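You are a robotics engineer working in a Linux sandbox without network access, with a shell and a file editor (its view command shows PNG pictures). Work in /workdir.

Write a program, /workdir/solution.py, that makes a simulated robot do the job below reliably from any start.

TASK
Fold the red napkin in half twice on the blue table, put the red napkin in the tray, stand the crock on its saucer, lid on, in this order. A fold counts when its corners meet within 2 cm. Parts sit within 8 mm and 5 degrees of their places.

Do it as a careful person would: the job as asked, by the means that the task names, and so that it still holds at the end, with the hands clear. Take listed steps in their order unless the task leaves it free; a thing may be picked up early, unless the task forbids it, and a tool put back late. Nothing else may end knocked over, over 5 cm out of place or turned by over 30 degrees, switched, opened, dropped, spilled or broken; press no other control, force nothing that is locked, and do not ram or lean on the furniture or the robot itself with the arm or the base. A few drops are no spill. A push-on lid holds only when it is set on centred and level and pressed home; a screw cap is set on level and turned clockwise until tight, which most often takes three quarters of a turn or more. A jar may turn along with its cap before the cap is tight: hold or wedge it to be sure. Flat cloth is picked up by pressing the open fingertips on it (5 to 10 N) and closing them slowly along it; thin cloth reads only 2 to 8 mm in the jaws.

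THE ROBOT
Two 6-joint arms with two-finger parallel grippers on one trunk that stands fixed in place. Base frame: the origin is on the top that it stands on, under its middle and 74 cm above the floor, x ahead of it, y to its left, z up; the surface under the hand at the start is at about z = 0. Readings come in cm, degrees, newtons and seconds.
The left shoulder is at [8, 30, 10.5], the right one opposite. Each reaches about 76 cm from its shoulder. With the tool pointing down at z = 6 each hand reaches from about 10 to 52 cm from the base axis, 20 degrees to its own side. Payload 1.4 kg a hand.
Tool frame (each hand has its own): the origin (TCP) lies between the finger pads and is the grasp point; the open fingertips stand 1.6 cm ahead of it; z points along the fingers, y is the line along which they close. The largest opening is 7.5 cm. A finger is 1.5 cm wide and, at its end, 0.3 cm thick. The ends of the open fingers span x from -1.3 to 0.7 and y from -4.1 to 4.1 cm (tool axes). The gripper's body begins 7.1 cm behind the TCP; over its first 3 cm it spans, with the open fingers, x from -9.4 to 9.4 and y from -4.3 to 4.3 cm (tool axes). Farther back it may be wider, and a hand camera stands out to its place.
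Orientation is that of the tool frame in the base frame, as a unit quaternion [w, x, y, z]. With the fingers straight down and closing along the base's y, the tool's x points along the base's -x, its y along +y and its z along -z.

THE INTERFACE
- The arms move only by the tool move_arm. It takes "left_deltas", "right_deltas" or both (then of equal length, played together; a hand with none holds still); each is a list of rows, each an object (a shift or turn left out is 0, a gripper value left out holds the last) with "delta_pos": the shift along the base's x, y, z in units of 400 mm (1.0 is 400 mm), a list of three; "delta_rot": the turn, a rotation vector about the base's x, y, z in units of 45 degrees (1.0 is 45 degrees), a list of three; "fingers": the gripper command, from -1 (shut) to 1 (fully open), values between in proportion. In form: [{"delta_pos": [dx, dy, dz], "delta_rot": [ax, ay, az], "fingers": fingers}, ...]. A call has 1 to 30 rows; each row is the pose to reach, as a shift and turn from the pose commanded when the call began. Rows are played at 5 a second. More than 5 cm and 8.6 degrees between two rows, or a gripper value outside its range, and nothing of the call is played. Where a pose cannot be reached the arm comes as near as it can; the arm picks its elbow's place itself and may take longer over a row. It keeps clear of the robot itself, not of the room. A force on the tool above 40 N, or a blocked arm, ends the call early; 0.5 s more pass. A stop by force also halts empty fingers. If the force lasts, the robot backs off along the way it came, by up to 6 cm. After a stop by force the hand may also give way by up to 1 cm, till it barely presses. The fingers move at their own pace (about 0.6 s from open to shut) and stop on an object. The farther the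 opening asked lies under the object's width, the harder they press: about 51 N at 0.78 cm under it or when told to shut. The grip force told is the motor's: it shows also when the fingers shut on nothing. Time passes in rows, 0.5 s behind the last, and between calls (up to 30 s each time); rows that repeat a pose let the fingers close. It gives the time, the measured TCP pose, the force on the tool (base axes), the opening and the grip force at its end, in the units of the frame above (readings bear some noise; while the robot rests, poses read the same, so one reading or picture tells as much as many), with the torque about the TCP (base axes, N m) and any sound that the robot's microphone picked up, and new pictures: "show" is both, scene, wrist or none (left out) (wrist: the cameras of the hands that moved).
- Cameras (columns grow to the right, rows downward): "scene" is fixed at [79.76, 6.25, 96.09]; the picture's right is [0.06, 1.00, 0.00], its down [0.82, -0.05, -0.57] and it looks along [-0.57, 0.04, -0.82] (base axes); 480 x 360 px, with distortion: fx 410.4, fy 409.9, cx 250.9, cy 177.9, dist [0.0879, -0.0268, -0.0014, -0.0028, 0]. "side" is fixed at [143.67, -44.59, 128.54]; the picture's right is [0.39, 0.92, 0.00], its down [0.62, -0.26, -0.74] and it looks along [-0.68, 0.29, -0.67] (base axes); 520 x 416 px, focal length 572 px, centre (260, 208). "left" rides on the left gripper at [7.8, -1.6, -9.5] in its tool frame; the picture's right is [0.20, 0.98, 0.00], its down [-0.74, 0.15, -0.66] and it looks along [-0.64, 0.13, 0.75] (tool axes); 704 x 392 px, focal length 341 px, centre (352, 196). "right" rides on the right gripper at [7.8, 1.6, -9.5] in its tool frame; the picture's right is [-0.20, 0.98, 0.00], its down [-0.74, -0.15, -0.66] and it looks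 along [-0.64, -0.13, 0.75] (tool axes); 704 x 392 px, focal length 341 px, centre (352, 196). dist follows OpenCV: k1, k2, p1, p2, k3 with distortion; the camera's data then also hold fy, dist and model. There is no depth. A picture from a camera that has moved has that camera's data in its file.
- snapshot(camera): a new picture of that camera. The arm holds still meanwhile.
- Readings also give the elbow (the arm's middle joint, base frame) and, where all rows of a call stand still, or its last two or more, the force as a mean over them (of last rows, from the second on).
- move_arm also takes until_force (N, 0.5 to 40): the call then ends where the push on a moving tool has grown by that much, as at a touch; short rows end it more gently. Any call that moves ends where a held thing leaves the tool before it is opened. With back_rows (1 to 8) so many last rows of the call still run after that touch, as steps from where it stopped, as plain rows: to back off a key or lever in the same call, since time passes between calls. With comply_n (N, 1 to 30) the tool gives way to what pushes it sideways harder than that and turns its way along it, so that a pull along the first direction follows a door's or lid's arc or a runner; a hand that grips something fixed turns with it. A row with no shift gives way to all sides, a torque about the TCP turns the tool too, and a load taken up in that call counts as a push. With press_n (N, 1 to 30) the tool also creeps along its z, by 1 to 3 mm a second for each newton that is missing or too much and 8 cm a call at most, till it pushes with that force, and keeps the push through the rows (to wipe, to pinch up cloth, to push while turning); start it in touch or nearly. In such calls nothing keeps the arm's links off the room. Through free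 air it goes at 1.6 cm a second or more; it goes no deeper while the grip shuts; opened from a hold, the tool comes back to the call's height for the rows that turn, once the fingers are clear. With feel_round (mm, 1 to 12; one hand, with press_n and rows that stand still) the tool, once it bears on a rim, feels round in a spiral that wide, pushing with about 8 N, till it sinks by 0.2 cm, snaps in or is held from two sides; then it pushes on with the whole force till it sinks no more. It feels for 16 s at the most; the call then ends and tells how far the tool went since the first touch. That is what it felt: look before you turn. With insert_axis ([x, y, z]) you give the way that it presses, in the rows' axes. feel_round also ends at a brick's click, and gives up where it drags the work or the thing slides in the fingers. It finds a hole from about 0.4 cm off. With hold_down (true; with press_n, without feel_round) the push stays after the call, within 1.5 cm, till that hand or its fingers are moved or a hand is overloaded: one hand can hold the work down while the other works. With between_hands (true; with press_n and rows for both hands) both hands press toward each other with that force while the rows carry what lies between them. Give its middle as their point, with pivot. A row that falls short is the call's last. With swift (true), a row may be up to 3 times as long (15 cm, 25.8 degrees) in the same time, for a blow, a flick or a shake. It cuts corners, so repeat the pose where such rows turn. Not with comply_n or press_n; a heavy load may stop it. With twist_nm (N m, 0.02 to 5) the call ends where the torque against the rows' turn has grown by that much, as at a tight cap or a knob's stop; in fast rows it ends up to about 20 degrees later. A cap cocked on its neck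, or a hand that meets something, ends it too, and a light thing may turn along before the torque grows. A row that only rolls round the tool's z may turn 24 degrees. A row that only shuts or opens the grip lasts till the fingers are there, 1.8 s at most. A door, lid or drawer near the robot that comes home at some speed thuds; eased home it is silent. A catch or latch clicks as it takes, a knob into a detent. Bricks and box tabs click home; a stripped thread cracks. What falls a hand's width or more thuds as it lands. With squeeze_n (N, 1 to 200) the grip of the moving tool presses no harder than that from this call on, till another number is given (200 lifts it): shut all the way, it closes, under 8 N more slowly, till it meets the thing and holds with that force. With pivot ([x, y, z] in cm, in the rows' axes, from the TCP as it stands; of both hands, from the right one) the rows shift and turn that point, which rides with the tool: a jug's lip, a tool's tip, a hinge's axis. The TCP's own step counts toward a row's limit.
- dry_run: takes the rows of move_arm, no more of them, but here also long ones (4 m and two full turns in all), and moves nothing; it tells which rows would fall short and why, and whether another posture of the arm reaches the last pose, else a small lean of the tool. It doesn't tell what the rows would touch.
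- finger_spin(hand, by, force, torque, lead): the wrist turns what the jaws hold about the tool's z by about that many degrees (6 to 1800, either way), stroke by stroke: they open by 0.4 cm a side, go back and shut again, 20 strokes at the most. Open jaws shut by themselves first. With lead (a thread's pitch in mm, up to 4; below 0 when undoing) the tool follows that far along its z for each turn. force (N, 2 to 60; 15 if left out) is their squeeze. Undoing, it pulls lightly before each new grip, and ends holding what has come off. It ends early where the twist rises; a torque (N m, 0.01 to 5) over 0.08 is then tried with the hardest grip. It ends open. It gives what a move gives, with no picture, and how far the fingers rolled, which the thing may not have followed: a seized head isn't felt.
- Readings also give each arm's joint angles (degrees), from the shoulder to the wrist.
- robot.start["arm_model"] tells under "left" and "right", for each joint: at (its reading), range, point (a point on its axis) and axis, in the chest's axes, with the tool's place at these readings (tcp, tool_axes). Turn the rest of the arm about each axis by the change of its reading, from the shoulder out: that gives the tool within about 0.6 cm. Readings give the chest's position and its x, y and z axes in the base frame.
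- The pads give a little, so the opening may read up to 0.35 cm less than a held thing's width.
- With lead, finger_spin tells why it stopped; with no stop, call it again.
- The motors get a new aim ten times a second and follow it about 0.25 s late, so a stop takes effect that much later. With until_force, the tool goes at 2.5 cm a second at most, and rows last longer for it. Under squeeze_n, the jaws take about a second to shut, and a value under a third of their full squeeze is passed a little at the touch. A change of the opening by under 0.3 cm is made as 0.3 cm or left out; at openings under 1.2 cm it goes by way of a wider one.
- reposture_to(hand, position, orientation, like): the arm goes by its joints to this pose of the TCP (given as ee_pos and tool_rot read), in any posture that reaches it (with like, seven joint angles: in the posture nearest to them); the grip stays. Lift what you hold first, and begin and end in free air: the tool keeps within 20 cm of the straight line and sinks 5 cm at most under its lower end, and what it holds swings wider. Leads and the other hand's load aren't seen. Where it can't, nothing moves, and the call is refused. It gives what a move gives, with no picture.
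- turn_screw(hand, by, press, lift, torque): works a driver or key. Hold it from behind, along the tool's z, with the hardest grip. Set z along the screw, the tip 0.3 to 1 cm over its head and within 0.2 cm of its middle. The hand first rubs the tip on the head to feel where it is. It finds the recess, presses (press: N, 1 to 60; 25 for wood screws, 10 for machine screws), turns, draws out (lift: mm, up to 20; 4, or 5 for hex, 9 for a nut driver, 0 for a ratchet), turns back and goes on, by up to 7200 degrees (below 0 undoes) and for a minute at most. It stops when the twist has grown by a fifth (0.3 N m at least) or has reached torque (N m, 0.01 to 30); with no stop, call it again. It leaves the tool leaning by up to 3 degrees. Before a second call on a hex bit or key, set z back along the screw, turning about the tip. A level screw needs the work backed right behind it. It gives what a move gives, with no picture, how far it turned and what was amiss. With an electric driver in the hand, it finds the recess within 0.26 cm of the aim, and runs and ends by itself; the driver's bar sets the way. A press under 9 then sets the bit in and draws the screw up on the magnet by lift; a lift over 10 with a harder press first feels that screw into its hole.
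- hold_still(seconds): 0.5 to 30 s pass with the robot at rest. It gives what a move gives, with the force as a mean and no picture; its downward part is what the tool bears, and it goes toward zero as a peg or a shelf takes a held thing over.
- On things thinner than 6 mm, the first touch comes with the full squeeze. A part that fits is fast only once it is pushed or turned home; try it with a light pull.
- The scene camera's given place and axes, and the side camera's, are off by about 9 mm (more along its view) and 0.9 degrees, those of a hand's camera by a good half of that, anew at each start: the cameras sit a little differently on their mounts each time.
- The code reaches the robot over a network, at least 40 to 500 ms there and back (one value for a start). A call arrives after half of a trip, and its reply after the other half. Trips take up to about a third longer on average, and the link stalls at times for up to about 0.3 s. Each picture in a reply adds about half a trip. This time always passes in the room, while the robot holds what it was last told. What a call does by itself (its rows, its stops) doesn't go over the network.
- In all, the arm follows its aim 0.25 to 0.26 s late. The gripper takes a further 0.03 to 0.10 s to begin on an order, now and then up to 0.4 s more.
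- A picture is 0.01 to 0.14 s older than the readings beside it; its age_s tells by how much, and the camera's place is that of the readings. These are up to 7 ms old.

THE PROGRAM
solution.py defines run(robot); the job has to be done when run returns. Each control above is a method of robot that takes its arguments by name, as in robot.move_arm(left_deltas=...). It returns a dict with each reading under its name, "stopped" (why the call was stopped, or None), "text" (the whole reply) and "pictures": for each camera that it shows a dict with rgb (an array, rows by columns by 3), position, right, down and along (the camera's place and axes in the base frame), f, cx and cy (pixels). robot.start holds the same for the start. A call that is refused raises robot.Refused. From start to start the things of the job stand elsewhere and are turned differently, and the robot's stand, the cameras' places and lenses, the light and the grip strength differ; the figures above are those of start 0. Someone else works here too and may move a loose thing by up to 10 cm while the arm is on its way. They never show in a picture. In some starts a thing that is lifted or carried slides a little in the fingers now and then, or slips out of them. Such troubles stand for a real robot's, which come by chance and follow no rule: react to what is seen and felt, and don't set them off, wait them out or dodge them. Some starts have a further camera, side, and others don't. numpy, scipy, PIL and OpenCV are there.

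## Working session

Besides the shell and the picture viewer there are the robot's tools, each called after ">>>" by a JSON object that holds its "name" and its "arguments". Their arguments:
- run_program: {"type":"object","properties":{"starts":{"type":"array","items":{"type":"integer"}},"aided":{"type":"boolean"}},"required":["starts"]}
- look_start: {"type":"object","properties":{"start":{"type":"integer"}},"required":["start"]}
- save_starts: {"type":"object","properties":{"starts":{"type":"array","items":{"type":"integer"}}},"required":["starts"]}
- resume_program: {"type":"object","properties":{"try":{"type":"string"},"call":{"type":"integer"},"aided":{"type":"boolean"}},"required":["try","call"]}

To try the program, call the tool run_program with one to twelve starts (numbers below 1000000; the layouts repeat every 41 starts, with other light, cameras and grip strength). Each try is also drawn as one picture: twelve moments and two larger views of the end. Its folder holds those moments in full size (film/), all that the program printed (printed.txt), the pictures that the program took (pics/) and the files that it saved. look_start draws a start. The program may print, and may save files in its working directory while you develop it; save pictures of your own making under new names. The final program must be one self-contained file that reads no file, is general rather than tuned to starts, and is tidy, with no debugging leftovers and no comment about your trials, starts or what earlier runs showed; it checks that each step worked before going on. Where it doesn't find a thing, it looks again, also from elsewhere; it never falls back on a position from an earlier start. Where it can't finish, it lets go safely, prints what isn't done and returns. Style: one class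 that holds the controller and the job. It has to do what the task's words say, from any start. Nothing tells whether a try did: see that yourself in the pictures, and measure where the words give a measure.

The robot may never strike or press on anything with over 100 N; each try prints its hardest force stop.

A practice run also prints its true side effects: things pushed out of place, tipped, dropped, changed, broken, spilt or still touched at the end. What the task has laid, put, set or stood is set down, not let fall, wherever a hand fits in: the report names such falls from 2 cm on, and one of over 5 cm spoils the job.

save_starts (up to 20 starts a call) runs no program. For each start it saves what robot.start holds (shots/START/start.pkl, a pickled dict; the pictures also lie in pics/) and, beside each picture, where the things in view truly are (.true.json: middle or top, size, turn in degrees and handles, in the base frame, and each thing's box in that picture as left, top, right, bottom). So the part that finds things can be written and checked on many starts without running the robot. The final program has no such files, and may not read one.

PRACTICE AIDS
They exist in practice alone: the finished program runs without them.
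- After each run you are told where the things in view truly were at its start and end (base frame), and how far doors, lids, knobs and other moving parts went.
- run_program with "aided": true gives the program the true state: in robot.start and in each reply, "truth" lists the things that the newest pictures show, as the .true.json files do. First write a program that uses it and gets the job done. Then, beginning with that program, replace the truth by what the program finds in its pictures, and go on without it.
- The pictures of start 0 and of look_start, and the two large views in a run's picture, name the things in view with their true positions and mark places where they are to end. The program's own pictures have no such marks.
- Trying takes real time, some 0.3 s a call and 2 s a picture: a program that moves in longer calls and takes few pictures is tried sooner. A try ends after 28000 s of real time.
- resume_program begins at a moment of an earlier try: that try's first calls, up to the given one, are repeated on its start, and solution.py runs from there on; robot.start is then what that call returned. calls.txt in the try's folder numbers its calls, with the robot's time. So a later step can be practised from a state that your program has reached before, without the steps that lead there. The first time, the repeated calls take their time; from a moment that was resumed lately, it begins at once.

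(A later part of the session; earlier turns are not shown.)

```bash
cd /workdir/dev; cat p6_fold.py p7_crock.py p8_job.py main.py; echo ------; cat dev_tail.py res.py xh.py; echo -----; cat x10.py; cat build.sh
```

```text
    # ------------------------------------------------------------ folding

    OPENING, SLANT, ROUTE = 6.5, 25, "drag"

    def slanted(self, hand, end, way, lean):
        """The tool's turn with which to draw the held cloth along a way, its fingers leaning back by so much."""
        radial, roll = heading(end[:2] - BASE[hand]), heading(self.pose(hand)[1][:, 1]) - 90
        roll = wrap(roll - heading(self.tip(hand)[:2] - BASE[hand]))
        yaws = [wrap(heading(way) + side - radial) for side in (-90, 90)]
        return tool(radial + min(yaws, key=lambda y: abs(y - roll) + 1000 * (abs(y) > 108)), lean, heading(-way))

    def trail(self, ends, way, hang):
        """Lift the napkin till it hangs, then lower it along a way so that it lies flat behind the fingertips."""
        upright, slanted = ({h: self.slanted(h, p, way, lean) for h, p in ends.items()} for lean in (0, self.SLANT))
        shift = self.leeway([(h, p + 3 * UP - 4 * slanted[h][:, 2], slanted[h]) for h, p in ends.items()])
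        ends = {h: p + shift for h, p in ends.items()}
        self.carry({h: [(self.tip(h) * (1, 1, 0) + (hang + 1) * UP, self.pose(h)[1])] for h in ends}, step=3.0)
        self.carry({h: [(p - (hang + 2) * way + hang * UP, upright[h])] for h, p in ends.items()}, step=3.0, rest=3)
        self.carry({h: [(p - (hang + 2) * way * s + (1.4 + (hang - 1.4) * s ** 1.15) * UP, slanted[h]) for s in (0.75, 0.5, 0.25, 0)]
                    for h, p in ends.items()}, step=2.2)
        self.let_go(list(ends), 3.0)

    def folded(self, middle, ahead, length, height):
        """The corners of the folded napkin, if it is as neat as it should be."""
        shape = self.map_napkin(HANDS, ring(middle, 0.4 * length + 4, height), sharp=6.0)
        box = corners(shape, ahead)
        if not self.is_neat(shape, box, length):
            raise Unfinished("the napkin's corners do not meet")
        return box

    def is_neat(self, shape, box, length):
        return np.abs(sides(box) - (SIDE / 2, length, SIDE / 2, length)).max() < 1.3 and ragged(shape.rim, box) < 1.0

    def fold_once(self, box):
        """Lift the flat napkin by its middle line and lay it down doubled; its corners then."""
        ends = {h: box[k] + SIDE / 2 * unit(box[n] - box[k]) for h, k, n in (("left", 0, 1), ("right", 3, 2))}
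        along = unit(ends["left"] - ends["right"])
        points = {"left": ends["left"] - 1.6 * along, "right": ends["right"] + 1.6 * along}

        def grip(hand, other):
            R = self.stance(hand, points[hand], (along[1], -along[0]), self.OPENING, other, askew=0)
            return None if R is None else (points[hand], R)
        grips = self.both(grip)
        if grips is None:
            raise Unfinished("the napkin's middle line is out of reach")
        self.rest(*HANDS)
        spots = self.pinch(grips, self.OPENING, within=0.15)
        if min(map(self.width, HANDS)) <= 0.11:
            raise Unfinished("the napkin's middle line could not be pinched")
        span = np.linalg.norm(spots["left"] - spots["right"])
        self.trail({h: self.at(-5, span / 2, 0, h) for h in HANDS}, -self.axes[:, 0], SIDE / 2 + 2)
        return self.folded(self.middle, self.axes[:, 0], SIDE, 0.6)

    def fold_again(self, box):
        """Carry one end of the doubled napkin over to the other; the corners then, the new crease between the near two."""
        ends = sorted((box[:2].mean(0), box[2:].mean(0)), key=lambda p: np.linalg.norm(p - self.places["tray"][:2]))
        for hand, (start, end) in ((h, e) for e in (ends, ends[::-1]) for h in (self.near, self.far)):
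            way, rested = unit(end - start), REST[OTHER[hand]]
            grip = self.edge_grip(hand, start, way, 6.0, 2, other=rested, askew=10)
            if grip and self.stance(hand, end - 4 * way, way, 3.0, rested, askew=10) is not None:
                break
        else:
            raise Unfinished("the doubled napkin is out of reach")
        self.rest(OTHER[hand])
        spot = self.pinch({hand: grip}, 6.0, within=0.15)[hand][:2]
        if self.width(hand) <= 0.11:
            raise Unfinished("the doubled napkin could not be pinched")
        # Pinching draws the napkin along, so its other end is measured again.
        shape = self.map_napkin([OTHER[hand]], ring(end - 4 * way, 9, 0.6), lambda xy: (xy - end) @ way > -9)
        self.rest(OTHER[hand])
        drawn = np.clip((end - corners(shape, way)[[0, 3]].mean(0)) @ way, -0.5, 3.5)
        end = end - drawn * way
        goal = end - (SIDE - (end - spot) @ way + self.SHORT) * way
        R = self.pose(hand)[1]
        arc = ((0.2, 6.5), (0.45, 11), (0.7, 9), (0.9, 4.5), (1, 1.8))
        path = [(vec(*(spot + (goal - spot) * s), z), turn(np.cross(UP, vec(*way, 0)), s * self.SLANT) @ R) for s, z in arc]
        self.carry({hand: path}, step=2.2)
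        R = self.true(hand, self.aimed(hand))[1]
        self.settle({hand: (path[-1][0] - 1.6 * R[:, 2], R)}, tries=2)
        self.let_go([hand], 3.0)
        return self.folded(vec(*(end - SIDE / 4 * way), 0), way, SIDE / 2, 1.0)

    SHORT = 0.0

    def in_tray(self, box):
        return distance_to("tray", self.places["tray"], box).max() < -1.2

    def to_tray(self, box):
        """Take the folded napkin by its last crease and lay it in the middle of the tray."""
        hand = self.nearer_hand("tray")
        self.rest(OTHER[hand])
        tray = self.locate("tray", hand)
        middle = vec(*tray[:2], self.level(tray))
        if self.ROUTE == "corner":
            edge = min(box[1:3], key=lambda p: (p - box.mean(0)) @ self.axes[:2, 0])
            offset, reach = 45, 7.0
        else:
            edge, offset, reach = box[1:3].mean(0), 0, 4.2
        along = unit(box.mean(0) - edge)
        grip = self.edge_grip(hand, edge, along, 6.0, 4, askew=20)
        if grip is None:
            raise Unfinished("the folded napkin is out of reach")
        spot = self.pinch({hand: grip}, 6.0)[hand]
        way = max((turn(UP, tray[2] + offset + 90 * k)[:, 0] for k in range(4)), key=lambda w: w @ (unit(middle - spot) - 0.5 * vec(*along, 0)))
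        end = middle + reach * way
        if self.ROUTE == "hang":
            self.trail({hand: end}, way, SIDE / 2)
        else:
            R, slanted = self.pose(hand)[1], self.slanted(hand, end, way, self.SLANT)
            via = end - min(16, 0.5 * np.linalg.norm(end - spot)) * way
            self.carry({hand: [(spot * (1, 1, 0) - 3 * vec(*along, 0) + 7.5 * UP, R), (via + 7 * UP, slanted),
                               (end - 6 * way + 5 * UP, slanted), (end + 1.8 * UP, slanted)]}, step=2.2)
            self.let_go([hand], 3.0)
        box = self.folded(middle, turn(UP, tray[2])[:, 0], SIDE / 2, 1.6)
        if not self.in_tray(box):
            raise Unfinished("the napkin did not get into the tray")

    # ------------------------------------------------------------ the crockery

    def locate(self, name, hand):
        """Where a rigid thing stands now, measured from close by; it is looked for if it has left its place."""
        used, views = [], []
        for _ in range(5):
            place = self.places[name]
            used.append(self.lookout(hand, outline(name, place)[::4], 0.0, used))
            views += self.visit({hand: used[-1]}, 0.0)
            found = measure(views[-1:], name, place)
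            if found is not None and np.linalg.norm(found[:2] - place[:2]) < 1.5:
                self.places[name] = found
                return found
            if found is None:
                views.append(self.look("scene"))
                found = spot(views, name, [(self.places[n], 15 if n == "tray" else 4) for n in STUFF if n != name])
            if found is not None:
                self.places[name] = found
        raise Unfinished(f"the {name} is not to be seen")

    def grasp(self, name, hand, side, lean, yaw, place):
        """The tool's pose on the crock's rim or the lid's knob, when its foot is at a place."""
        aside, height, depth = GRASPS[name][:3]
        R = tool(heading(place[:2] - BASE[hand]) + yaw, lean)
        return place + height * UP + side * aside * R[:, 1] - depth * R[:, 2], R

    def way_over(self, name, hand, start, goal):
        """A way round the arm's base from above one place to above another, just high enough to pass the other things."""
        polar = [(np.linalg.norm(p[:2] - BASE[hand]), heading(p[:2] - BASE[hand])) for p in (start, goal)]
        count = 2 + int(np.linalg.norm(goal[:2] - start[:2]) / 2.5)
        way = np.array([vec(*BASE[hand], 0) + r * turn(UP, a)[:, 0] for r, a in np.linspace(*polar, count)])
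        for other in STUFF:
            if other != name:
                top = self.places[other][2] + SIZES[other][1] if other in SIZES else TRAY[1]
                passing = distance_to(other, self.places[other], way[:, :2]) < SIZES[name][0] + 3.5
                way[:, 2] = np.maximum(way[:, 2], top * passing)
        return way + 1.8 * UP

    def plan_move(self, name, goal):
        """Hand, side of the rim, lean and first and last yaw with which a thing gets to a goal upright; or None."""
        start = self.places[name]
        others = [[*self.places[n][:2], self.places[n][2] + z, r] for n, z, r in (("crock", 2, 6.5), ("lid", 0, 4.5))
                  if np.linalg.norm(self.places[n][:2] - start[:2]) > 3]

        def fits(yaw, place):
            balls = self.exactly(hand, *self.grasp(name, hand, side, lean, yaw, place), margin=2.5)
            return balls is not None and gap(balls, rested) > APART and (not others or gap(balls[6:-1], np.array(others)) > 0.3)
        for hand in sorted(HANDS, key=lambda h: max(np.linalg.norm(p[:2] - BASE[h]) for p in (start, goal))):
            rested, way = body(OTHER[hand], REST[OTHER[hand]]), self.way_over(name, hand, start, goal)
            for lean in (0, 5, 10, 15, 20, 25, 30, 35, 40, 45, -10, -20):
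                options = []
                for side in (1, -1):
                    first, last = ([yaw for yaw in range(-100, 101, 20) if all(fits(yaw, p + z * UP) for z in (-1, 4))]
                                   for p in (start, goal))
                    options += [(abs(a - b) + abs(a) + abs(b), side, a, b) for a in first for b in last]
                for _, side, a, b in sorted(options)[:40]:
                    if all(map(fits, np.linspace(a, b, len(way)), way)):
                        return hand, side, lean, a, b
        return None

    def move(self, name, goal):
        """Take the crock or the lid and set its foot down at a goal; False if it was missed or lost."""
        plan = self.plan_move(name, goal)
        if plan is None:
            raise Unfinished(f"the {name} cannot be reached")
        hand, side, lean, first, last = plan
        opening, thinnest = GRASPS[name][3:]
        pose = lambda place, yaw=first: self.grasp(name, hand, side, lean, yaw, place)
        held = lambda: self.holds(hand) and self.width(hand) > thinnest
        p, R = pose(self.places[name] + 8 * UP)
        self.swing({OTHER[hand]: REST[OTHER[hand]], hand: self.command(hand, p + self.leeway([(hand, p, R)]), R)},
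                   {hand: opening}, rest=1)
        start = measure([self.look(hand)], name, self.places[name])
        if start is None or np.linalg.norm(start - self.places[name]) > 1.5:
            return False
        self.glide({hand: [pose(start + 3.5 * UP)]}, step=2.5)
        self.settle({hand: pose(start + 3.5 * UP)})
        if self.nudge({hand: -3.5 * UP}, step=1.0):
            self.settle({hand: pose(start)}, tries=2)
            self.hold({hand: 0}, 2)
        placed = False
        if held():
            way = self.way_over(name, hand, start, goal)
            self.glide({hand: [pose(way[0])]}, step=1.5)
            self.settle({hand: pose(way[0])}, within=0.4, tries=2)
            sag = self.true(hand, self.aimed(hand))[0][2] - self.pose(hand)[0][2]
            poses = [pose(p + sag * UP, yaw) for p, yaw in zip(way, np.linspace(first, last, len(way)))]
            if held() and self.glide({hand: poses[1:]}, step=2.2) and held():
                self.set_down(name, hand, lambda place: pose(place, last), goal, way[-1][2])
                self.places[name], placed = np.array(goal), True
        self.hold({hand: opening})
        self.nudge({hand: 4 * UP})
        p, R = self.pose(hand)
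        self.glide({hand: [(p + 5 * UP + self.leeway([(hand, p + 5 * UP, R)]), R)]})
        return placed

    def set_down(self, name, hand, pose, goal, height):
        """From above the goal: see how the thing sits in the fingers, centre it and lower it till it stands."""
        over = goal + 1.6 * UP
        self.nudge({hand: (over[2] - height) * UP}, step=1.0)
        self.settle({hand: pose(over)})
        seen = measure([self.look(hand)], name, over + self.pose(hand)[0] - pose(over)[0])
        if seen is not None and np.linalg.norm(seen - over) < 2.5:
            self.settle({hand: (self.pose(hand)[0] + (over - seen) * (1, 1, 0), pose(over)[1])}, within=0.1)
        self.nudge({hand: -2.5 * UP}, step=0.4, rest=1)

    def nearer_hand(self, name):
        return min(HANDS, key=lambda h: np.linalg.norm(self.places[name][:2] - BASE[h]))

    def stack(self, name, base, rise):
        """Set one thing centred on another, its foot so much higher."""
        for _ in range(5):
            if np.linalg.norm((self.places[name] - self.places[base])[:2]) > 5:
                self.locate(base, self.nearer_hand(base))
                self.locate(name, self.nearer_hand(name))
            if self.move(name, self.places[base] + rise * UP):
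                if np.linalg.norm((self.locate(name, self.nearer_hand(base)) - self.places[base])[:2]) < 0.45:
                    return
            else:
                self.locate(name, self.nearer_hand(name))
        raise Unfinished(f"the {name} is not centred on the {base}")

    def make_way(self, name):
        """Stand the crock or the lid clear of where the napkin is to be laid out."""
        xy, room = self.room([n for n in STUFF if n != name])
        beside = np.abs((xy - self.middle[:2]) @ self.axes[:2, :2]).max(2) - SIDE / 2
        room = np.minimum(np.minimum(room, beside - 3), np.linalg.norm(xy - self.places["napkin"][:2], axis=2) - 11)
        cost = np.linalg.norm(xy - self.places[name][:2], axis=2) + 20 * np.maximum(SIZES[name][0] + 3 - room, 0)
        free = xy.reshape(-1, 2)[np.argsort(cost.ravel())[:3000:10]]
        for _ in range(4):
            self.locate(name, self.nearer_hand(name))
            goal = next((vec(*p, 0) for p in free if self.plan_move(name, vec(*p, 0))), None)
            if goal is None or self.move(name, goal):
                return

    # ------------------------------------------------------------ the job

    def prepare(self):
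        self.survey()
        for name in self.plan_zone():
            self.make_way(name)

    def napkin(self, attempts=7):
        """Fold the napkin twice and put it in the tray; from the beginning again if a check fails."""
< truncated lines 263-277 >
...le steps:
                steps[0][1]()
                steps.pop(0)
        except (Unfinished, self.robot.Refused) as trouble:
            print(f"Stopped: {trouble}. Not done: {'; '.join(name for name, _ in steps)}.")
            self.put_down()
        self.swing(REST)


def run(robot):
    Job(robot).do()
------


import pickle, time, traceback, os
np.set_printoptions(precision=2, suppress=True, linewidth=200)
NAMES = {"saucer": "saucer", "lid": "crock lid", "crock": "soup crock", "tray": "tray", "napkin": "red napkin"}


class Spy:
    """Passes calls on to the robot and notes what comes back."""
    def __init__(self, robot, job):
        self._r, self._j, self.start, self.Refused = robot, job, robot.start, robot.Refused

    def __getattr__(self, name):
        def call(**kw):
            r = getattr(self._r, name)(**kw)
            self._j.note(name, kw, r)
            return r
        return call


def brief(x):
    if isinstance(x, np.ndarray):
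        return str(np.round(x, 1).tolist()) if x.size < 10 else "..."
    if isinstance(x, dict):
        return "{" + " ".join(f"{k[0]}:{brief(v)}" for k, v in x.items()) + "}"
    if isinstance(x, Shape):
        return f"shape{x.area:.0f}"
    if isinstance(x, (tuple, list)):
        return "(" + " ".join(brief(v) for v in x if not (isinstance(v, np.ndarray) and v.shape == (3, 3))) + ")"
    if isinstance(x, float):
        return f"{x:.2f}"
    return "" if callable(x) else str(x)


class Dev(Job):
    def __init__(self, robot):
        self.truth, self.calls, self.shots, self.t0, self.depth = {}, 0, 0, time.time(), 0
        self.logf = open("log.txt", "w")
        self.trace = open("trace.pkl", "wb")
        super().__init__(Spy(robot, self))
        self.calls = -1
        self.note("start", {}, robot.start)

    def note(self, name, kw, r):
        self.calls += 1
        for t in r.get("truth") or []:
            old = self.truth.get(t["name"])
            if old and t["name"] in ("saucer", "crock lid", "soup crock", "tray") and np.linalg.norm(np.subtract(old["centre"], t["centre"])) > 0.25:
                self.log("   moved", t["name"], old["centre"], t["centre"], "tilt", t["tilt"])
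            self.truth[t["name"]] = t
        if name not in ("snapshot", "start"):
            extra = [l[:220] for l in r["text"].split("\n") if not l.startswith(("left_", "right_", "time", "chest", "left joints", "right joints", "stops so far"))]
            if extra:
                self.log("   !", name, extra)
            if "left_ee_pos" in r:
                pickle.dump(("move", self.calls, {h: self.aimed(h) for h in HANDS}, {k: v for k, v in r.items() if k not in ("pictures", "text")}), self.trace)

    def log(self, *a):
        print(f"[{self.calls} {self.state['time']:.0f}s]" + " " * self.depth, *a, file=self.logf, flush=True)

    def view(self, name, picture):
        v = super().view(name, picture)
        pickle.dump(("view", self.calls, name, {k: x for k, x in picture.items() if k != "rgb"}, {k: x for k, x in self.state.items() if k not in ("pictures", "text")},
                     {k: x.copy() for k, x in self.errors.items()}, {k: None if x is None else np.array(x) for k, x in self.places.items()}, dict(self.truth)), self.trace)
        self.trace.flush()
        v["call"] = self.calls
        return v

    def say(self, h, tag=""):
        p, R = self.pose(h)
        self.log(tag, h, p, "lag", self.reading(h)[0] - self.aim[h][0], "F", self.state.get(h + "_mean force", self.state[h + "_force"]), "w", self.width(h))

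    def nap(self, tag=""):
        t = self.truth.get("red napkin")
        if t:
            C = np.array(t["own_corners"])
            d = lambda a, b: round(float(np.linalg.norm(C[a] - C[b])), 1)
            self.log("   nap", tag, t["own_corners"], t["lies_open"], t["top_z"], "sides", d(0, 1), d(2, 3), "|", d(1, 2), d(3, 0), "diag", d(0, 2), d(1, 3))
            return C

    def report_places(self):
        self.log("errors", self.errors["left"], self.errors["right"])
        if self.truth:
            self.log("place err", *[f"{n} {self.places[n][:2] - self.truth[NAMES[n]]['centre'][:2]}" for n in STUFF], "yaw", self.places["tray"][2])

    def survey(self):
        super().survey()
        self.report_places()

    def plan_zone(self):
        r = super().plan_zone()
        self.log("zone", self.middle, heading(self.axes[:, 0]), self.near, r)
        pickle.dump(("zone", self.calls, dict(middle=self.middle, axes=self.axes, near=self.near, far=self.far, top=self.top)), self.trace)
        return r

    def map_napkin(self, hands, guess, matters=None, **kw):
        shape = super().map_napkin(hands, guess, matters, **kw)
        box = corners(shape, self.axes[:, 0])
        self.log(f"map area {shape.area:.0f}", "box", brief(box), "sides", sides(box), "blunt", blunt(shape, box), f"ragged {ragged(shape.rim, box):.2f} uneven {unevenness(shape, box):.2f}")
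        self.nap()
        pickle.dump(("shape", self.calls, tuple(shape), self.truth.get("red napkin")), self.trace)
        return shape

    def pinch(self, grips, opening, *a, **kw):
        spots = super().pinch(grips, opening, *a, **kw)
        for h in grips:
            R = grips[h][1]
            self.log("pinch", h, brief(grips[h][0]), "at", spots[h], "op", opening, "y", brief(R[:, 1]), "z", brief(R[:, 2]), "w", self.width(h), offs(self, h))
        return spots

    def let_go(self, hands, *a):
        self.log("let_go", {h: brief(self.tip(h)) for h in hands}); self.nap("held")
        return super().let_go(hands, *a)

    def locate(self, name, hand):
        p = super().locate(name, hand)
        t = self.truth.get(NAMES[name])
        self.log("locate", name, hand, p, *(["err", p[:2] - t["centre"][:2], "foot", t["foot_top_z"], "tilt", t["tilt"]] if t else []))
        return p

    def set_down(self, name, hand, *a):
        self.look(hand)
        super().set_down(name, hand, *a)
        self.say(hand, "down")
        t = self.truth.get(NAMES[name])
        if t:
            self.log("down", t["centre"], t["foot_top_z"], t["tilt"])


def traced(name):
    inner = getattr(Dev, name)

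    def call(self, *a, **kw):
        self.log(">", name, *map(brief, a))
        self.depth += 1
        try:
            r = inner(self, *a, **kw)
        except Unfinished as e:
            self.log("X", name, e)
            raise
        finally:
            self.depth -= 1
        if r is not None:
            self.log("<", name, brief(r))
        return r
    setattr(Dev, name, call)


for _n in ("spread", "open_out", "draw_out", "lay_out", "take_side", "smooth", "fold_once", "fold_again", "to_tray", "put_down", "stack", "move", "make_way"):
    traced(_n)


def offs(j, h):
    if "red napkin" not in j.truth:
        return ""
    d = np.linalg.norm(np.array(j.truth["red napkin"]["own_corners"]) - j.tip(h), axis=1)
    return f"corner {d.argmin()} at {d.min():.1f}"


def run(robot):
    job = Dev(robot)
    try:
        experiment(job)
    except Exception:
        job.log(traceback.format_exc())
        print("EXC")
    job.log("real", round(time.time() - job.t0))

RESUME = {(164.7, 37): {'k': 0, 'name': '011_start5:83', 'errors': {'left': [0.26359920613387017, 0.12389602200524794, -0.07597174916499062, 1.7703116483713075, -1.2589181745555016, 3.418995254363062, 0.12812927668662907, -0.3726197579260886, -0.11985952864484176, 0.15728156049957473, -0.2938841364731504, -0.07116662699690429, 0.011390043584946705, -0.04725723662263151, -0.10996684385907], 'right': [-0.05644386351635135, 0.11550056630886887, 0.007503199322912042, -2.4408038069472133, 0.3611328685965292, 0.08417642288880314, -0.19010460974207447, 0.26626154783597894, -0.4368616212353699, -0.0489822544832176, -0.44274329147935226, -0.14010593978127228, -0.05895336502539891, 0.04366291002310825, 0.0913414551139426], 'scene': [0.8536310143714996, 0.036031425410029704, 1.1531952863418722, -0.22035233393881423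, -0.2849929704104522, 0.3110069368825807], 'side': [-0.2610602929415819, 0.034514832113366124, -0.25503809672549377, -0.3050523024610762, 0.14462520100102674, -0.29275396613136573]}, 'places': {'tray': [37.67853638519068, 49.92763750326848, 0.19097296490395915, 0.5129870477262444], 'saucer': [46.33503105485983, -22.475772313839528], 'lid': [15.310991012955592, -9.524562997471916], 'crock': [24.909948156120176, -24.237024020625544], 'napkin': [23.044224285709706, 15.132470166865032]}, 'aim': {'left': [-36.38878309017193, 0.7980592978695478, 105.63904821075813, 66.60079800736915, 27.065052038150384, 84.49630280674252], 'right': [61.31047660743283, -26.120977801873547, 81.12298498219499, 66.47019520457894, -28.86289988980314, -105.70152949869359]}, 'zone': {'middle': [38.5, 10.5, 0.0], 'axes': [[1.0, 0.0, 0.0], [0.0, 1.0, 0.0], [0.0, 0.0, 1.0]], 'near': 'left', 'far': 'right'}, 'top': None}, (159.0, 32): {'k': 1, 'name': '011_start5:80', 'errors': {'left': [0.26359920613387017, 0.12389602200524794, -0.07597174916499062, 1.7703116483713075, -1.2589181745555016, 3.418995254363062, 0.12812927668662907, -0.3726197579260886, -0.11985952864484176, 0.15728156049957473, -0.2938841364731504, -0.07116662699690429, 0.011390043584946705, -0.04725723662263151, -0.10996684385907], 'right': [-0.05644386351635135, 0.11550056630886887, 0.007503199322912042, -2.4408038069472133, 0.3611328685965292, 0.08417642288880314, -0.19010460974207447, 0.26626154783597894, -0.4368616212353699, -0.0489822544832176, -0.44274329147935226, -0.14010593978127228, -0.05895336502539891, 0.04366291002310825, 0.0913414551139426], 'scene': [0.8536310143714996, 0.036031425410029704, 1.1531952863418722, -0.22035233393881423, -0.2849929704104522, 0.3110069368825807], 'side': [-0.2610602929415819, 0.034514832113366124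, -0.25503809672549377, -0.3050523024610762, 0.14462520100102674, -0.29275396613136573]}, 'places': {'tray': [37.67853638519068, 49.92763750326848, 0.19097296490395915, 0.5129870477262444], 'saucer': [46.33503105485983, -22.475772313839528], 'lid': [15.310991012955592, -9.524562997471916], 'crock': [24.909948156120176, -24.237024020625544], 'napkin': [23.044224285709706, 15.132470166865032]}, 'aim': {'left': [-17.125517050536555, -7.556636427720075, 76.9492740226881, 66.71969065974375, -35.98171734792658, -63.13092511969278], 'right': [61.31047660743283, -26.120977801873547, 81.12298498219499, 66.47019520457894, -28.86289988980314, -105.70152949869359]}, 'zone': {'middle': [38.5, 10.5, 0.0], 'axes': [[1.0, 0.0, 0.0], [0.0, 1.0, 0.0], [0.0, 0.0, 1.0]], 'near': 'left', 'far': 'right'}, 'top': None}}


def resume(j):
    import base64, zlib
    key = min(RESUME, key=lambda k: abs(k[0] - j.state["time"]) + abs(k[1] - j.state["left_ee_pos"][0]))
    d = RESUME[key]
    j.errors = {k: np.array(v) for k, v in d["errors"].items()}
    j.places = {k: None if v is None else np.array(v) for k, v in d["places"].items()}
    j.aim = {h: forward(h, np.array(q)) for h, q in d["aim"].items()}
    j.jaws = {h: 0.0 if j.width(h) < 1.2 else j.width(h) for h in HANDS}
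    for k, v in d["zone"].items():
        setattr(j, k, np.array(v) if isinstance(v, list) else v)
    if d["top"]:
        j.top = np.frombuffer(zlib.decompress(base64.b64decode(d["top"])), np.uint8).reshape(MAP_SHAPE).copy()
    j.log("resume", d["name"], d["k"])
    return d["k"]
-----


def meet(j):
    C = np.array(j.truth["red napkin"]["own_corners"])
    D = np.linalg.norm(C[:, None] - C[None], axis=2)
    return round(float(min(max(D[0, 1], D[2, 3]), max(D[1, 2], D[3, 0]))), 1), round(float(D.max()), 1)


def ears(j, shape, tag):
    box = corners(shape, j.axes[:, 0]); C = np.array(j.truth["red napkin"]["own_corners"])
    idx = [int(np.linalg.norm(C[:, :2] - b, axis=1).argmin()) for b in box]
    j.log("EARS", tag, *[f"c{i} z{C[i, 2]} e{np.linalg.norm(C[i, :2] - b):.1f} b{u:.1f} |" for i, b, u in zip(idx, box, blunt(shape, box))], j.truth["red napkin"]["lies_open"])
    return box


def experiment(j):
    k = int(os.getcwd().split("start")[-1]) // 41
    j.is_neat = lambda *a: j.log("neat", Job.is_neat(j, *a)) or True
    carry, mapper, lay = j.carry, j.map_napkin, j.lay_out
    n = dict(lays=0, total=k)

    def spy_carry(ways, step=4.0, rest=0):
        carry(ways, step, rest)
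        if j.folding:
            j.look("scene"); j.nap("carry " + brief({h: j.tip(h) for h in ways}) + f" w {[j.width(h) for h in ways]} lean {[round(math.degrees(math.acos(min(1, -j.pose(h)[1][2, 2])))) for h in ways]}")

    def spy_map(*a, **kw):
        if j.state["time"] > LIMIT + 60 * j.folding:
            raise TimeoutError()
        return mapper(*a, **kw)

    def spy_lay(square=False):
        j.folding = square
        j.LEAN, j.LOW = ((0.5, 2.0), (0.15, 1.0))[n["total"] % 2] if square else (0.4, 1.5)
        if square:
            n["lays"] += 1; n["total"] += 1
            j.log("square lay", j.LEAN, j.LOW)
        lay(square)
        if square:
            j.look("left"); j.look("right")
        j.folding = False

    def flat(shape):
        if shape.area < 700:
            return False
        box = ears(j, shape, "map")
        return Job.is_flat(j, shape) and n["lays"] > 0 or n["lays"] >= 2 and unevenness(shape, box) < 1.5
    j.carry, j.map_napkin, j.lay_out, j.is_flat, j.folding = spy_carry, spy_map, spy_lay, flat, False
    j.prepare()
    while j.state["time"] < LIMIT - 40:
        try:
            j.folding = False
            shape = j.spread()
            box = corners(shape, j.axes[:, 0])
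            j.START, j.DIP = 4.2, (0.5, 1.8)[k // 2 % 2]
            j.SLANT, j.ROUTE = (15, 30)[k % 2], ("drag", "hang", "corner")[k % 3]
            j.log("variant", j.DIP, j.SLANT, j.ROUTE)
            k += 1
            j.smooth(box, (0, 3))
            if sides(box).min() > 29.5:
                j.smooth(box, (1, 2))
            shape = j.map_napkin(HANDS, ring(j.middle, 19, 0.3))
            box = ears(j, shape, "smoothed")
            if unevenness(shape, box) > 2:
                continue
            j.folding = True
            n["lays"] = 1
            box = j.fold_once(box)
            j.log("FOLD1", meet(j))
            if meet(j)[0] > 7:
                continue
            box = j.fold_again(box)
            j.log("FOLD2", meet(j))
            if meet(j)[1] > 9:
                continue
            j.to_tray(box)
            j.log("TRAY", meet(j), j.truth["red napkin"]["centre"], j.truth["tray"]["centre"])
            j.places["napkin"] = j.places["tray"] * (1, 1, 0, 0)
            break
        except TimeoutError:
            break
        except Exception as e:
            j.log(repr(e) if isinstance(e, Unfinished) else traceback.format_exc()[-500:])
            j.put_down()
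    j.put_down()


LIMIT = 430
#!/bin/bash
# build.sh [experiment file]: without an argument the final program
cd /workdir/dev
if [ -z "$1" ]; then cat p[0-9]*.py main.py > ../solution.py; else cat p[0-9]*.py dev_tail.py res.py xh.py "$1" > ../solution.py; fi
python3 -m py_compile ../solution.py && date
```

```bash
cd /workdir; cat tmp/mock.py tmp/mockall.sh tmp/ed.py tmp/lay.py; cat tmp/maps.py tmp/top.py; cat dev/x8.py
```

```text
"""Kinematic dry run of the whole job on the layouts' true places."""
exec(open('/workdir/tmp/rep.py').read())
import traceback, time
def fake_places(j,s):
    T=things(s)
    for n in RIMS: j.places[n]=vec(*T[NAMES[n]]['centre'][:2],0)
    j.places['tray']=vec(*T['tray']['centre'][:2],T['tray']['yaw'],-0.5)
    j.places['napkin']=vec(*T['red napkin']['centre'][:2],0)
    t=([v for k,v in T.items() if 'table' in k]+[dict(top=[T['tray']['centre'][0]-18.5,T['tray']['centre'][1]-35],yaw=90)])[0]; xy=plane(MAP_ORIGIN,MAP_STEP,MAP_SHAPE,0)[...,:2]
    c=t.get('centre') or t.get('top'); loc=np.abs((xy-c[:2])@turn(UP,t['yaw'])[:2,:2]); j.top=((loc[...,0]<69)&(loc[...,1]<36.5)).astype(np.uint8)
class MockRobot:
    class Refused(Exception): pass
    def __init__(s):
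        st=pickle.load(open('/workdir/shots/0/start.pkl','rb')); s.start={k:v for k,v in st.items() if k!='pictures'}; s.st=dict(s.start); s.notes=[]; s.stage=''; s.t=0; s.thick=0.2
    def reposture_to(s,**kw): return s.st
    def move_arm(s,swift=False,**kw):
        st=dict(s.st,stopped=None,text=''); n=0; tracks={}
        for h in HANDS:
            p0,R0=vec(*s.st[h+'_ee_pos']),from_quat(s.st[h+'_tool_rot']); rows=kw.get(h+'_deltas'); tracks[h]=[joints(h,p0,R0)]
            if not rows: continue
            pp,RR=p0,R0; n=len(rows); tracks[h]=[]
            for r in rows:
                p=p0+40*vec(*r['delta_pos']); R=Rotation.from_rotvec(45*vec(*r['delta_rot']),degrees=True).as_matrix()@R0
                k=3 if swift else 1
                if np.linalg.norm(p-pp)>5*k or np.linalg.norm(rotvec(R@RR.T))>8.6*k: s.notes.append((s.stage,'ROW',h,np.linalg.norm(p-pp).round(1),np.linalg.norm(rotvec(R@RR.T)).round(1)))
                assert -1<=r['fingers']<=1
                pp,RR=p,R; q=joints(h,p,R); tracks[h].append(q)
                if slack(q)<-1: s.notes.append((s.stage,'limit',h,np.round(q).tolist()))
                if gap(body(h,q)[7:],np.vstack([body(h,q)[:2],[*BASE[h],4,5]]))<-0.3 or gap(body(h,q)[2:],POLE)<3: s.notes.append((s.stage,'self',h))
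            st[h+'_ee_pos']=p.tolist(); st[h+'_tool_rot']=to_quat(R); w=(r['fingers']+1)*3.75
            st[h+'_width']=w if w>0 else (s.st[h+'_width'] if s.st[h+'_width']<0.1 or s.st[h+'_width']==s.thick else (s.thick if p[2]<3 or s.thick>0.3 and p[2]<12 else 0))
        g=min(gap(body('left',tracks['left'][min(i,len(tracks['left'])-1)]),body('right',tracks['right'][min(i,len(tracks['right'])-1)])) for i in range(n))
        if g<3: s.notes.append((s.stage,'gap',round(g,1)))
        if g<3 and os.environ.get('V'):
            for i in range(n):
                q=[tracks[h][min(i,len(tracks[h])-1)] for h in HANDS]; a,b=body('left',q[0]),body('right',q[1]); D=np.linalg.norm(a[:,None,:3]-b[None,:,:3],axis=2)-a[:,None,3]-b[None,:,3]
                if D.min()==g: print(s.stage,i,n,round(g,1),np.unravel_index(D.argmin(),D.shape),a[-1,:3].round(),b[-1,:3].round(),np.round(q[0]),np.round(q[1]))
        s.t+=0.2*n+0.9; s.st=st; return st
def poly(P):
    P=np.array(P)[:,:2]; pts=plane(P.mean(0)-40,CELL,(CELLS,CELLS),0)[...,:2]; m=np.zeros((CELLS,CELLS),np.uint8)
    cv2.fillPoly(m,[np.round((P-pts[0,0])/CELL).astype(np.int32)[:,::-1]],1); return shape_of(pts,m)
class Mock(Job):
    def look(s,name): return None
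    def command(s,hand,p,R):
        try: return super().command(hand,p,R)
        except Unfinished:
            raise Unfinished(f"reach {hand} {p} r {np.linalg.norm(p[:2]-BASE[hand]):.0f} az {heading(p[:2]-BASE[hand]):.0f} y {R[:,1]} z {R[:,2]}")
    def survey(s): s.swing(REST)
    def locate(s,name,hand):
        s.visit({hand:s.lookout(hand,outline(name,s.places[name])[::4],0.0)},0.0); return s.places[name]
    def rect(s,c,a,b,R=None):
        R=s.axes if R is None else R
        return [c+R@vec(u*a/2,v*b/2,0) for u,v in ((1,1),(-1,1),(-1,-1),(1,-1))]
    def map_napkin(s,hands,guess,matters=None,sharp=0):
        hand=min(hands,key=lambda h: np.linalg.norm(guess.mean(0)[:2]-BASE[h])); s.visit({hand:s.lookout(hand,guess,0.0)},0.0)
        F=s.far; k=s.script.pop(0)
        if k=='heap':
            if np.linalg.norm(s.places['napkin'][:2]-BASE[s.near])>57: s.script.insert(0,'heap'); P=ring(s.places['napkin'],8); s.places['napkin']=s.middle; return poly(P)
            return poly(ring(s.places['napkin'],8)*1+np.random.default_rng(0).normal(0,.3,(48,3)))
        if k=='drag': return poly([s.at(-4,-20,0,F),s.at(6,0,0,F),s.at(1,10,0,F),s.at(-8,0,0,F)])
        if k=='tri': return poly([s.at(-13,-18,0,F),s.at(8,0,0,F),s.at(-13,18,0,F)])
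        if k=='near': return poly(s.rect(s.at(1,0,0,F),28,31))
        if k=='skew': return poly(s.rect(s.at(1,0,0,F),28,28))
        if k=='flat': return poly(s.rect(s.middle,31,31))
        if k=='half': s.half=s.rect(s.middle,15.4,31); return poly(s.rect(s.middle,15.4,31))
        if k=='quarter': return poly(s.rect(guess.mean(0),15.4,15.4))
        if k=='tray': return poly(s.rect(vec(*s.places['tray'][:2],0),15.4,15.4,turn(UP,s.places['tray'][2])))
    def stretch(s,middle,turns,span):
        span=36 if s.script[0]=='tri' else 29
        s.carry({h:[(middle+s.axes[:,1]*side*(span+2)/2,turns[h])] for h,side in zip(HANDS,(1,-1))}); return span
    def move(s,name,goal):
        s.robot.thick={'crock':0.45,'lid':2.2}[name]; s.robot.notes.append((name,s.plan_move(name,goal)))
        r=super().move(name,goal); s.robot.thick=0.2; return r
    def both(s,grip):
        r=super().both(grip)
        if r is None: s.robot.notes.append((s.robot.stage,'NOGRIP'))
        return r
    def let_go(s,hands,opening=4.0):
        if opening==3.0: s.robot.notes.append((s.robot.stage,'slant',[round(math.degrees(math.acos(min(1,-s.pose(h)[1][2,2])))) for h in hands]))
        super().let_go(hands,opening)
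def staged(name):
    inner=getattr(Mock,name)
    def call(s,*a,**k):
        old,s.robot.stage=s.robot.stage,name
        r=inner(s,*a,**k); s.robot.stage=old; return r
    setattr(Mock,name,call)
for n in ('spread','open_out','draw_out','lay_out','fold_once','fold_again','to_tray','stack','make_way','map_napkin','locate','lift_heap','take','take_side','smooth'): staged(n)
measure=lambda views,name,place: np.array(place)
if __name__=='__main__':
  for s in map(int,sys.argv[1:]):
    r=MockRobot(); j=Mock(r); t0=time.time()
    try: fake_places(j,s)
    except Exception as e: print(s,'no shot'); continue
    j.script=['heap','drag','tri','near','near','flat','half','half','quarter','tray']; err=''; room=0
    try:
        j.prepare()
        sq=np.array([j.at(u,v,0,'left')[:2] for u in np.linspace(-15.6,15.6,17) for v in np.linspace(-15.6,15.6,17)]); room=j.clearance(sq).min()
        box=corners(j.spread(),j.axes[:,0]); j.smooth(box,(0,3)); j.smooth(box,(1,2)); j.ROUTE=('drag','hang','corner')[s%3]; j.to_tray(j.fold_again(j.fold_once(box))); j.stack('crock','saucer',WELL); j.stack('lid','crock',SEAT); j.swing(REST)
    except Unfinished as e: err='UNFINISHED '+r.stage+' '+str(e)+' '+' < '.join(f.name for f in traceback.extract_tb(e.__traceback__)[::-1] if f.name!='call')
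    notes=[]
    for n in r.notes:
        if n[:2] not in [m[:2] for m in notes]: notes.append(n)
    print(s,j.middle[:2],round(heading(j.axes[:,0])),j.near[0],f'room {room:.1f} t {r.t:.0f} cpu {time.time()-t0:.0f}',err,' '.join(' '.join(map(str,n)).replace("'",'')+';' for n in notes),flush=True)
cd /workdir; (python3 tmp/mock.py $(seq 0 2 38) > tmp/ma.txt 2>&1 & sleep 1; python3 tmp/mock.py $(seq 1 2 39) > tmp/mb.txt 2>&1; wait); sort -n tmp/ma.txt tmp/mb.txt | sed 's/fold_once slant \[[23][0-9], [23][0-9]\];//; s/fold_again slant \[[23][0-9]\];//; s/to_tray slant \[[23][0-9]\];//; s/  */ /g; s/, /,/g' | cut -c1-230
def edit(p, pairs):
    p='/workdir/'+p; s=open(p).read()
    for a,b in pairs:
        assert s.count(a)==1,(p,a,s.count(a))
        s=s.replace(a,b)
    open(p,'w').write(s)
def between(p,a,b,new):
    p='/workdir/'+p; s=open(p).read(); i=s.index(a); k=s.index(b,i) if b else len(s)
    open(p,'w').write(s[:i]+new+s[k:])
import sys; sys.argv=sys.argv[:1]+sys.argv[1:]
src=open('/workdir/tmp/mock.py').read().split("if __name__")[0]; exec(src)
ims=[]
for s in range(40):
    r=MockRobot(); j=Mock(r); fake_places(j,s); mv=j.plan_zone()
    S=190;k=S/130; px=lambda p:tuple(np.round([S/2-(p[1])*k,S*0.55-(p[0])*k]).astype(int).tolist())
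    im=np.full((125,S,3),30,np.uint8)
    xy=plane(MAP_ORIGIN,MAP_STEP,MAP_SHAPE,0)[...,:2]; c=j.clearance(xy)
    for p,t,cc in zip(xy.reshape(-1,2),j.top.ravel(),c.ravel()):
        u,v=px(p)
        if 0<=u<S and 0<=v<125: im[v,u]=(200,200,200) if cc<0 else (60,90,140) if t else (30,30,30)
    for n,col in (('lid',(255,160,0)),('crock',(255,60,0))): cv2.circle(im,px(j.places[n]),int(SIZES[n][0]*k),col,-1)
    B=np.array([px(j.at(u,v,0,'left')) for u,v in ((15.7,15.7),(-15.7,15.7),(-15.7,-15.7),(15.7,-15.7))]); cv2.polylines(im,[B],True,(0,255,0))
    cv2.circle(im,px(j.places['napkin']),3,(255,0,0),-1)
    cv2.putText(im,f"{s} e{xy[...,0][j.top>0].max():.0f} {','.join(mv)}",(2,11),0,.4,(255,255,255)); im[:,0]=0; ims.append(im)
montage(ims,8)
import sys
exec(open('/workdir/tmp/rep.py').read())
# maps.py RUN SIZE MAXCOLS starts...
run=sys.argv[1]; S=int(sys.argv[2]); M=int(sys.argv[3]); rows=[]
for s in sys.argv[4:]:
    s,*rng=s.split(':'); T=trace(f'{run}_start{s}'); Z=[t[2] for t in T if t[0]=='zone']; ims=[]
    for t in T:
        if t[0]!='shape' or rng and not int(rng[0])<=t[1]<=int(rng[1]): continue
        sh=Shape(*t[2]); mid=Z[0]['middle'][:2] if Z else sh.cells.mean(0)
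        if np.linalg.norm(sh.cells.mean(0)-mid)>22: mid=sh.cells.mean(0)
        im=np.full((S,S,3),40,np.uint8); k=S/52; px=lambda p:np.round(S/2-(np.array(p)[...,:2]-mid)[...,::-1]*k).astype(np.int32)
        P=px(sh.cells).clip(0,S-1); im[P[:,1],P[:,0]]=(200,90,60); im=cv2.morphologyEx(im,cv2.MORPH_CLOSE,np.ones((2,2),np.uint8))
        if t[3]:
            for i,c in enumerate(t[3]['own_corners']): cv2.circle(im,tuple(px(c).tolist()),3,[(255,255,0),(0,255,0),(0,255,255),(255,255,255)][i],-1 if c[2]<0.35 else 1)
        cv2.putText(im,f"{s}:{t[1]}"+(f" {t[3]['lies_open']}" if t[3] else ''),(2,11),0,.38,(255,255,255)); im[0]=90; im[:,0]=90; ims.append(im)
    for i in range(0,len(ims),M): rows.append(ims[i:i+M])
n=max(len(r) for r in rows)
cv2.imwrite('/workdir/tmp/m.png',np.vstack([np.hstack(r+[np.zeros((S,S,3),np.uint8)]*(n-len(r))) for r in rows])[...,::-1])
import sys
exec(open('/workdir/tmp/rep.py').read())
# top.py PX COLS run:from:to ... : every hand picture in the range, rectified onto the table round the napkin
S=int(sys.argv[1]); ims=[]
for arg in sys.argv[3:]:
    run,a,b,*w=arg.split(':'); j,V=replay(run,range(int(a),int(b)+1)); W=float(w[0]) if w else 44
    for v in V:
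        if v['name'] not in HANDS: continue
        C=np.array(v['truth']['red napkin']['own_corners']); m=(C.max(0)+C.min(0))[:2]/2 if W>30 else np.array(v['truth']['red napkin']['centre'][:2])
        g=(S/2-np.indices((S,S)).transpose(1,2,0))*W/S+m
        uv,d=project(v,np.dstack([g,np.full((S,S),.3)]))
        im=cv2.remap(v['rgb'],uv[...,0].astype(np.float32),uv[...,1].astype(np.float32),cv2.INTER_CUBIC)
        for i,c in enumerate(C):
            p=v['at']+(c-v['at'])*(v['at'][2]-.3)/(v['at'][2]-c[2])
            cv2.circle(im,tuple(np.round(S/2-(p[:2]-m)[::-1]*S/W).astype(int).tolist()),3,[(255,255,0),(0,255,0),(0,255,255),(255,0,255)][i],-1)
        cv2.putText(im,f"{run[9:]}:{v['call']} z "+' '.join(f'{c[2]:.1f}' for c in C),(3,14),0,.45,(255,255,0)); ims.append(im)
montage(ims,int(sys.argv[2]))


def experiment(j):
    k = int(abs(j.truth["red napkin"]["centre"][0]) * 10) % 4
    j.OPENING, j.SLANT = (4.0, 5.5)[k % 2], (15, 35)[k // 2]
    j.log("variant", j.OPENING, j.SLANT, os.getcwd())
    j.is_neat = lambda *a: j.log("neat", Job.is_neat(j, *a)) or True
    flat = j.is_flat

    def is_flat(shape, box):
        if j.state["time"] > 400 and not flat(shape, box):
            raise Unfinished("time")
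        return flat(shape, box)
    j.is_flat = is_flat
    j.prepare()

    def napkin():
        for _ in range(3):
            try:
                grips = j.spread()
                break
            except Unfinished as e:
                j.put_down()
                if "time" in str(e):
                    return
        j.to_tray(j.fold_again(j.fold_once(grips)))
    for step in (napkin, lambda: j.stack("crock", "saucer", WELL), lambda: j.stack("lid", "crock", SEAT)):
        try:
            step()
        except Exception:
            j.log(traceback.format_exc()[-700:])
            j.put_down()
    j.swing(REST)
    j.look("scene"); j.nap("final")
```

```bash
cd /workdir; cat tmp/rep.py tmp/pic.py; sed -n 10,31p dev/p8_job.py; grep -n "FOLD1\|FOLD2\|TRAY\|smoothed" runs/016_start0/log.txt | cut -c1-200; ls runs/016_start0/pics | tail -40 | tr '\n' ' '
```

```text
import json,glob,pickle,sys,os
open('/workdir/tmp/all.py','w').write(''.join(open(_f).read() for _f in sorted(glob.glob('/workdir/dev/p[0-9]*.py')))); exec(compile(open('/workdir/tmp/all.py').read(),'/workdir/tmp/all.py','exec'))
np.set_printoptions(precision=2,suppress=True,linewidth=200)
NAMES = {"saucer": "saucer", "lid": "crock lid", "crock": "soup crock", "tray": "tray", "napkin": "red napkin"}
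def things(s):
    T={}
    for f in glob.glob(f'/workdir/shots/{s}/pics/*.true.json') or glob.glob(f'/workdir/shots/{s%41}/pics/*.true.json'):
        for t in json.load(open(f))['things']: T[t['name']]=t
    return T
class FakeRobot:
    def __init__(s,start): s.start=start
def trace(run):
    out=[]
    with open(f'/workdir/runs/{run}/trace.pkl','rb') as f:
        while True:
            try: out.append(pickle.load(f))
            except Exception: return out
def replay(run,calls=None,fresh=False):
    """job, views as they were (or with zero errors when fresh)"""
    tr=[t for t in trace(run) if t[0]=='view']; j=Job(FakeRobot(tr[0][4])); V=[]
    files={n:iter(sorted(glob.glob(f'/workdir/runs/{run}/pics/*_{n}.png'),key=lambda f:int(f.split('/')[-1].split('_')[0]))) for n in ('left','right','scene','side')}
    for _,call,name,pic,state,errors,places,truth in tr:
        f=next(files[name])
        if calls is not None and call not in calls: continue
        j.state=state
        if not fresh: j.errors=errors; j.places=places
        v=j.view(name,dict(pic,rgb=cv2.imread(f)[...,::-1].copy())); v['call']=call; v['truth']=truth; v['places']=places; V.append(v)
    return j,V
def montage(ims,cols,scale=1,out='/workdir/tmp/m.png'):
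    ims=[cv2.resize(i,None,fx=scale,fy=scale,interpolation=cv2.INTER_AREA if scale<1 else cv2.INTER_CUBIC) for i in ims]
    H=max(i.shape[0] for i in ims);W=max(i.shape[1] for i in ims); M=np.zeros((-(-len(ims)//cols)*H,cols*W,3),np.uint8)
    for k,i in enumerate(ims): M[k//cols*H:k//cols*H+i.shape[0],k%cols*W:k%cols*W+i.shape[1]]=i if i.ndim==3 else i[...,None]
    cv2.imwrite(out,M[...,::-1])
import sys
exec(open('/workdir/tmp/rep.py').read())
# pic.py cols scale run:call,call ...
ims=[]
for arg in sys.argv[3:]:
    run,calls=arg.split(':'); calls=[int(c) for c in calls.split(',')]
    tr=[t for t in trace(run) if t[0]=='view']
    files={n:iter(sorted(glob.glob(f'/workdir/runs/{run}/pics/*_{n}.png'),key=lambda f:int(f.split('/')[-1].split('_')[0]))) for n in ('left','right','scene','side')}
    for t in tr:
        f=next(files[t[2]])
        if t[1] in calls:
            im=cv2.imread(f)[...,::-1].copy(); cv2.putText(im,f'{run[9:]}:{t[1]} {t[2]}',(5,22),0,.7,(255,255,0),2); ims.append(im)
montage(ims,int(sys.argv[1]),float(sys.argv[2]))
        """Fold the napkin twice and put it in the tray; from the beginning again if a check fails."""
        for left in reversed(range(attempts)):
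            try:
                return self.to_tray(self.fold_again(self.fold_once(self.spread())))
            except Unfinished:
                self.put_down()
                if not left:
                    raise

    def do(self):
        steps = [("finding the things", self.prepare),
                 ("folding the napkin and putting it in the tray", self.napkin),
                 ("standing the crock on its saucer", lambda: self.stack("crock", "saucer", WELL)),
                 ("putting the lid on", lambda: self.stack("lid", "crock", SEAT))]
        try:
            while steps:
                steps[0][1]()
                steps.pop(0)
        except (Unfinished, self.robot.Refused) as trouble:
            print(f"Stopped: {trouble}. Not done: {'; '.join(name for name, _ in steps)}.")
            self.put_down()
        self.swing(REST)
51:[130 208s] EARS smoothed c2 z0.3 e1.1 b0.7 | c3 z1.0 e2.2 b1.3 | c0 z0.1 e0.7 b0.9 | c1 z0.1 e1.1 b0.2 | 0.97
64:[156 258s] FOLD1 (5.2, 31.0)
76:[177 296s] FOLD2 (2.7, 4.8)
178_left.json 178_left.png 180_right.json 180_right.png 191_right.json 191_right.png 192_scene.json 192_scene.png 195_scene.json 195_scene.png 202_left.json 202_left.png 203_scene.json 203_scene.png 206_left.json 206_left.png 215_scene.json 215_scene.png 220_left.json 220_left.png 221_scene.json 221_scene.png 223_left.json 223_left.png 227_left.json 227_left.png 228_scene.json 228_scene.png 241_right.json 241_right.png 242_scene.json 242_scene.png 261_left.json 261_left.png 262_scene.json 262_scene.png 279_left.json 279_left.png 280_scene.json 280_scene.png 
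```

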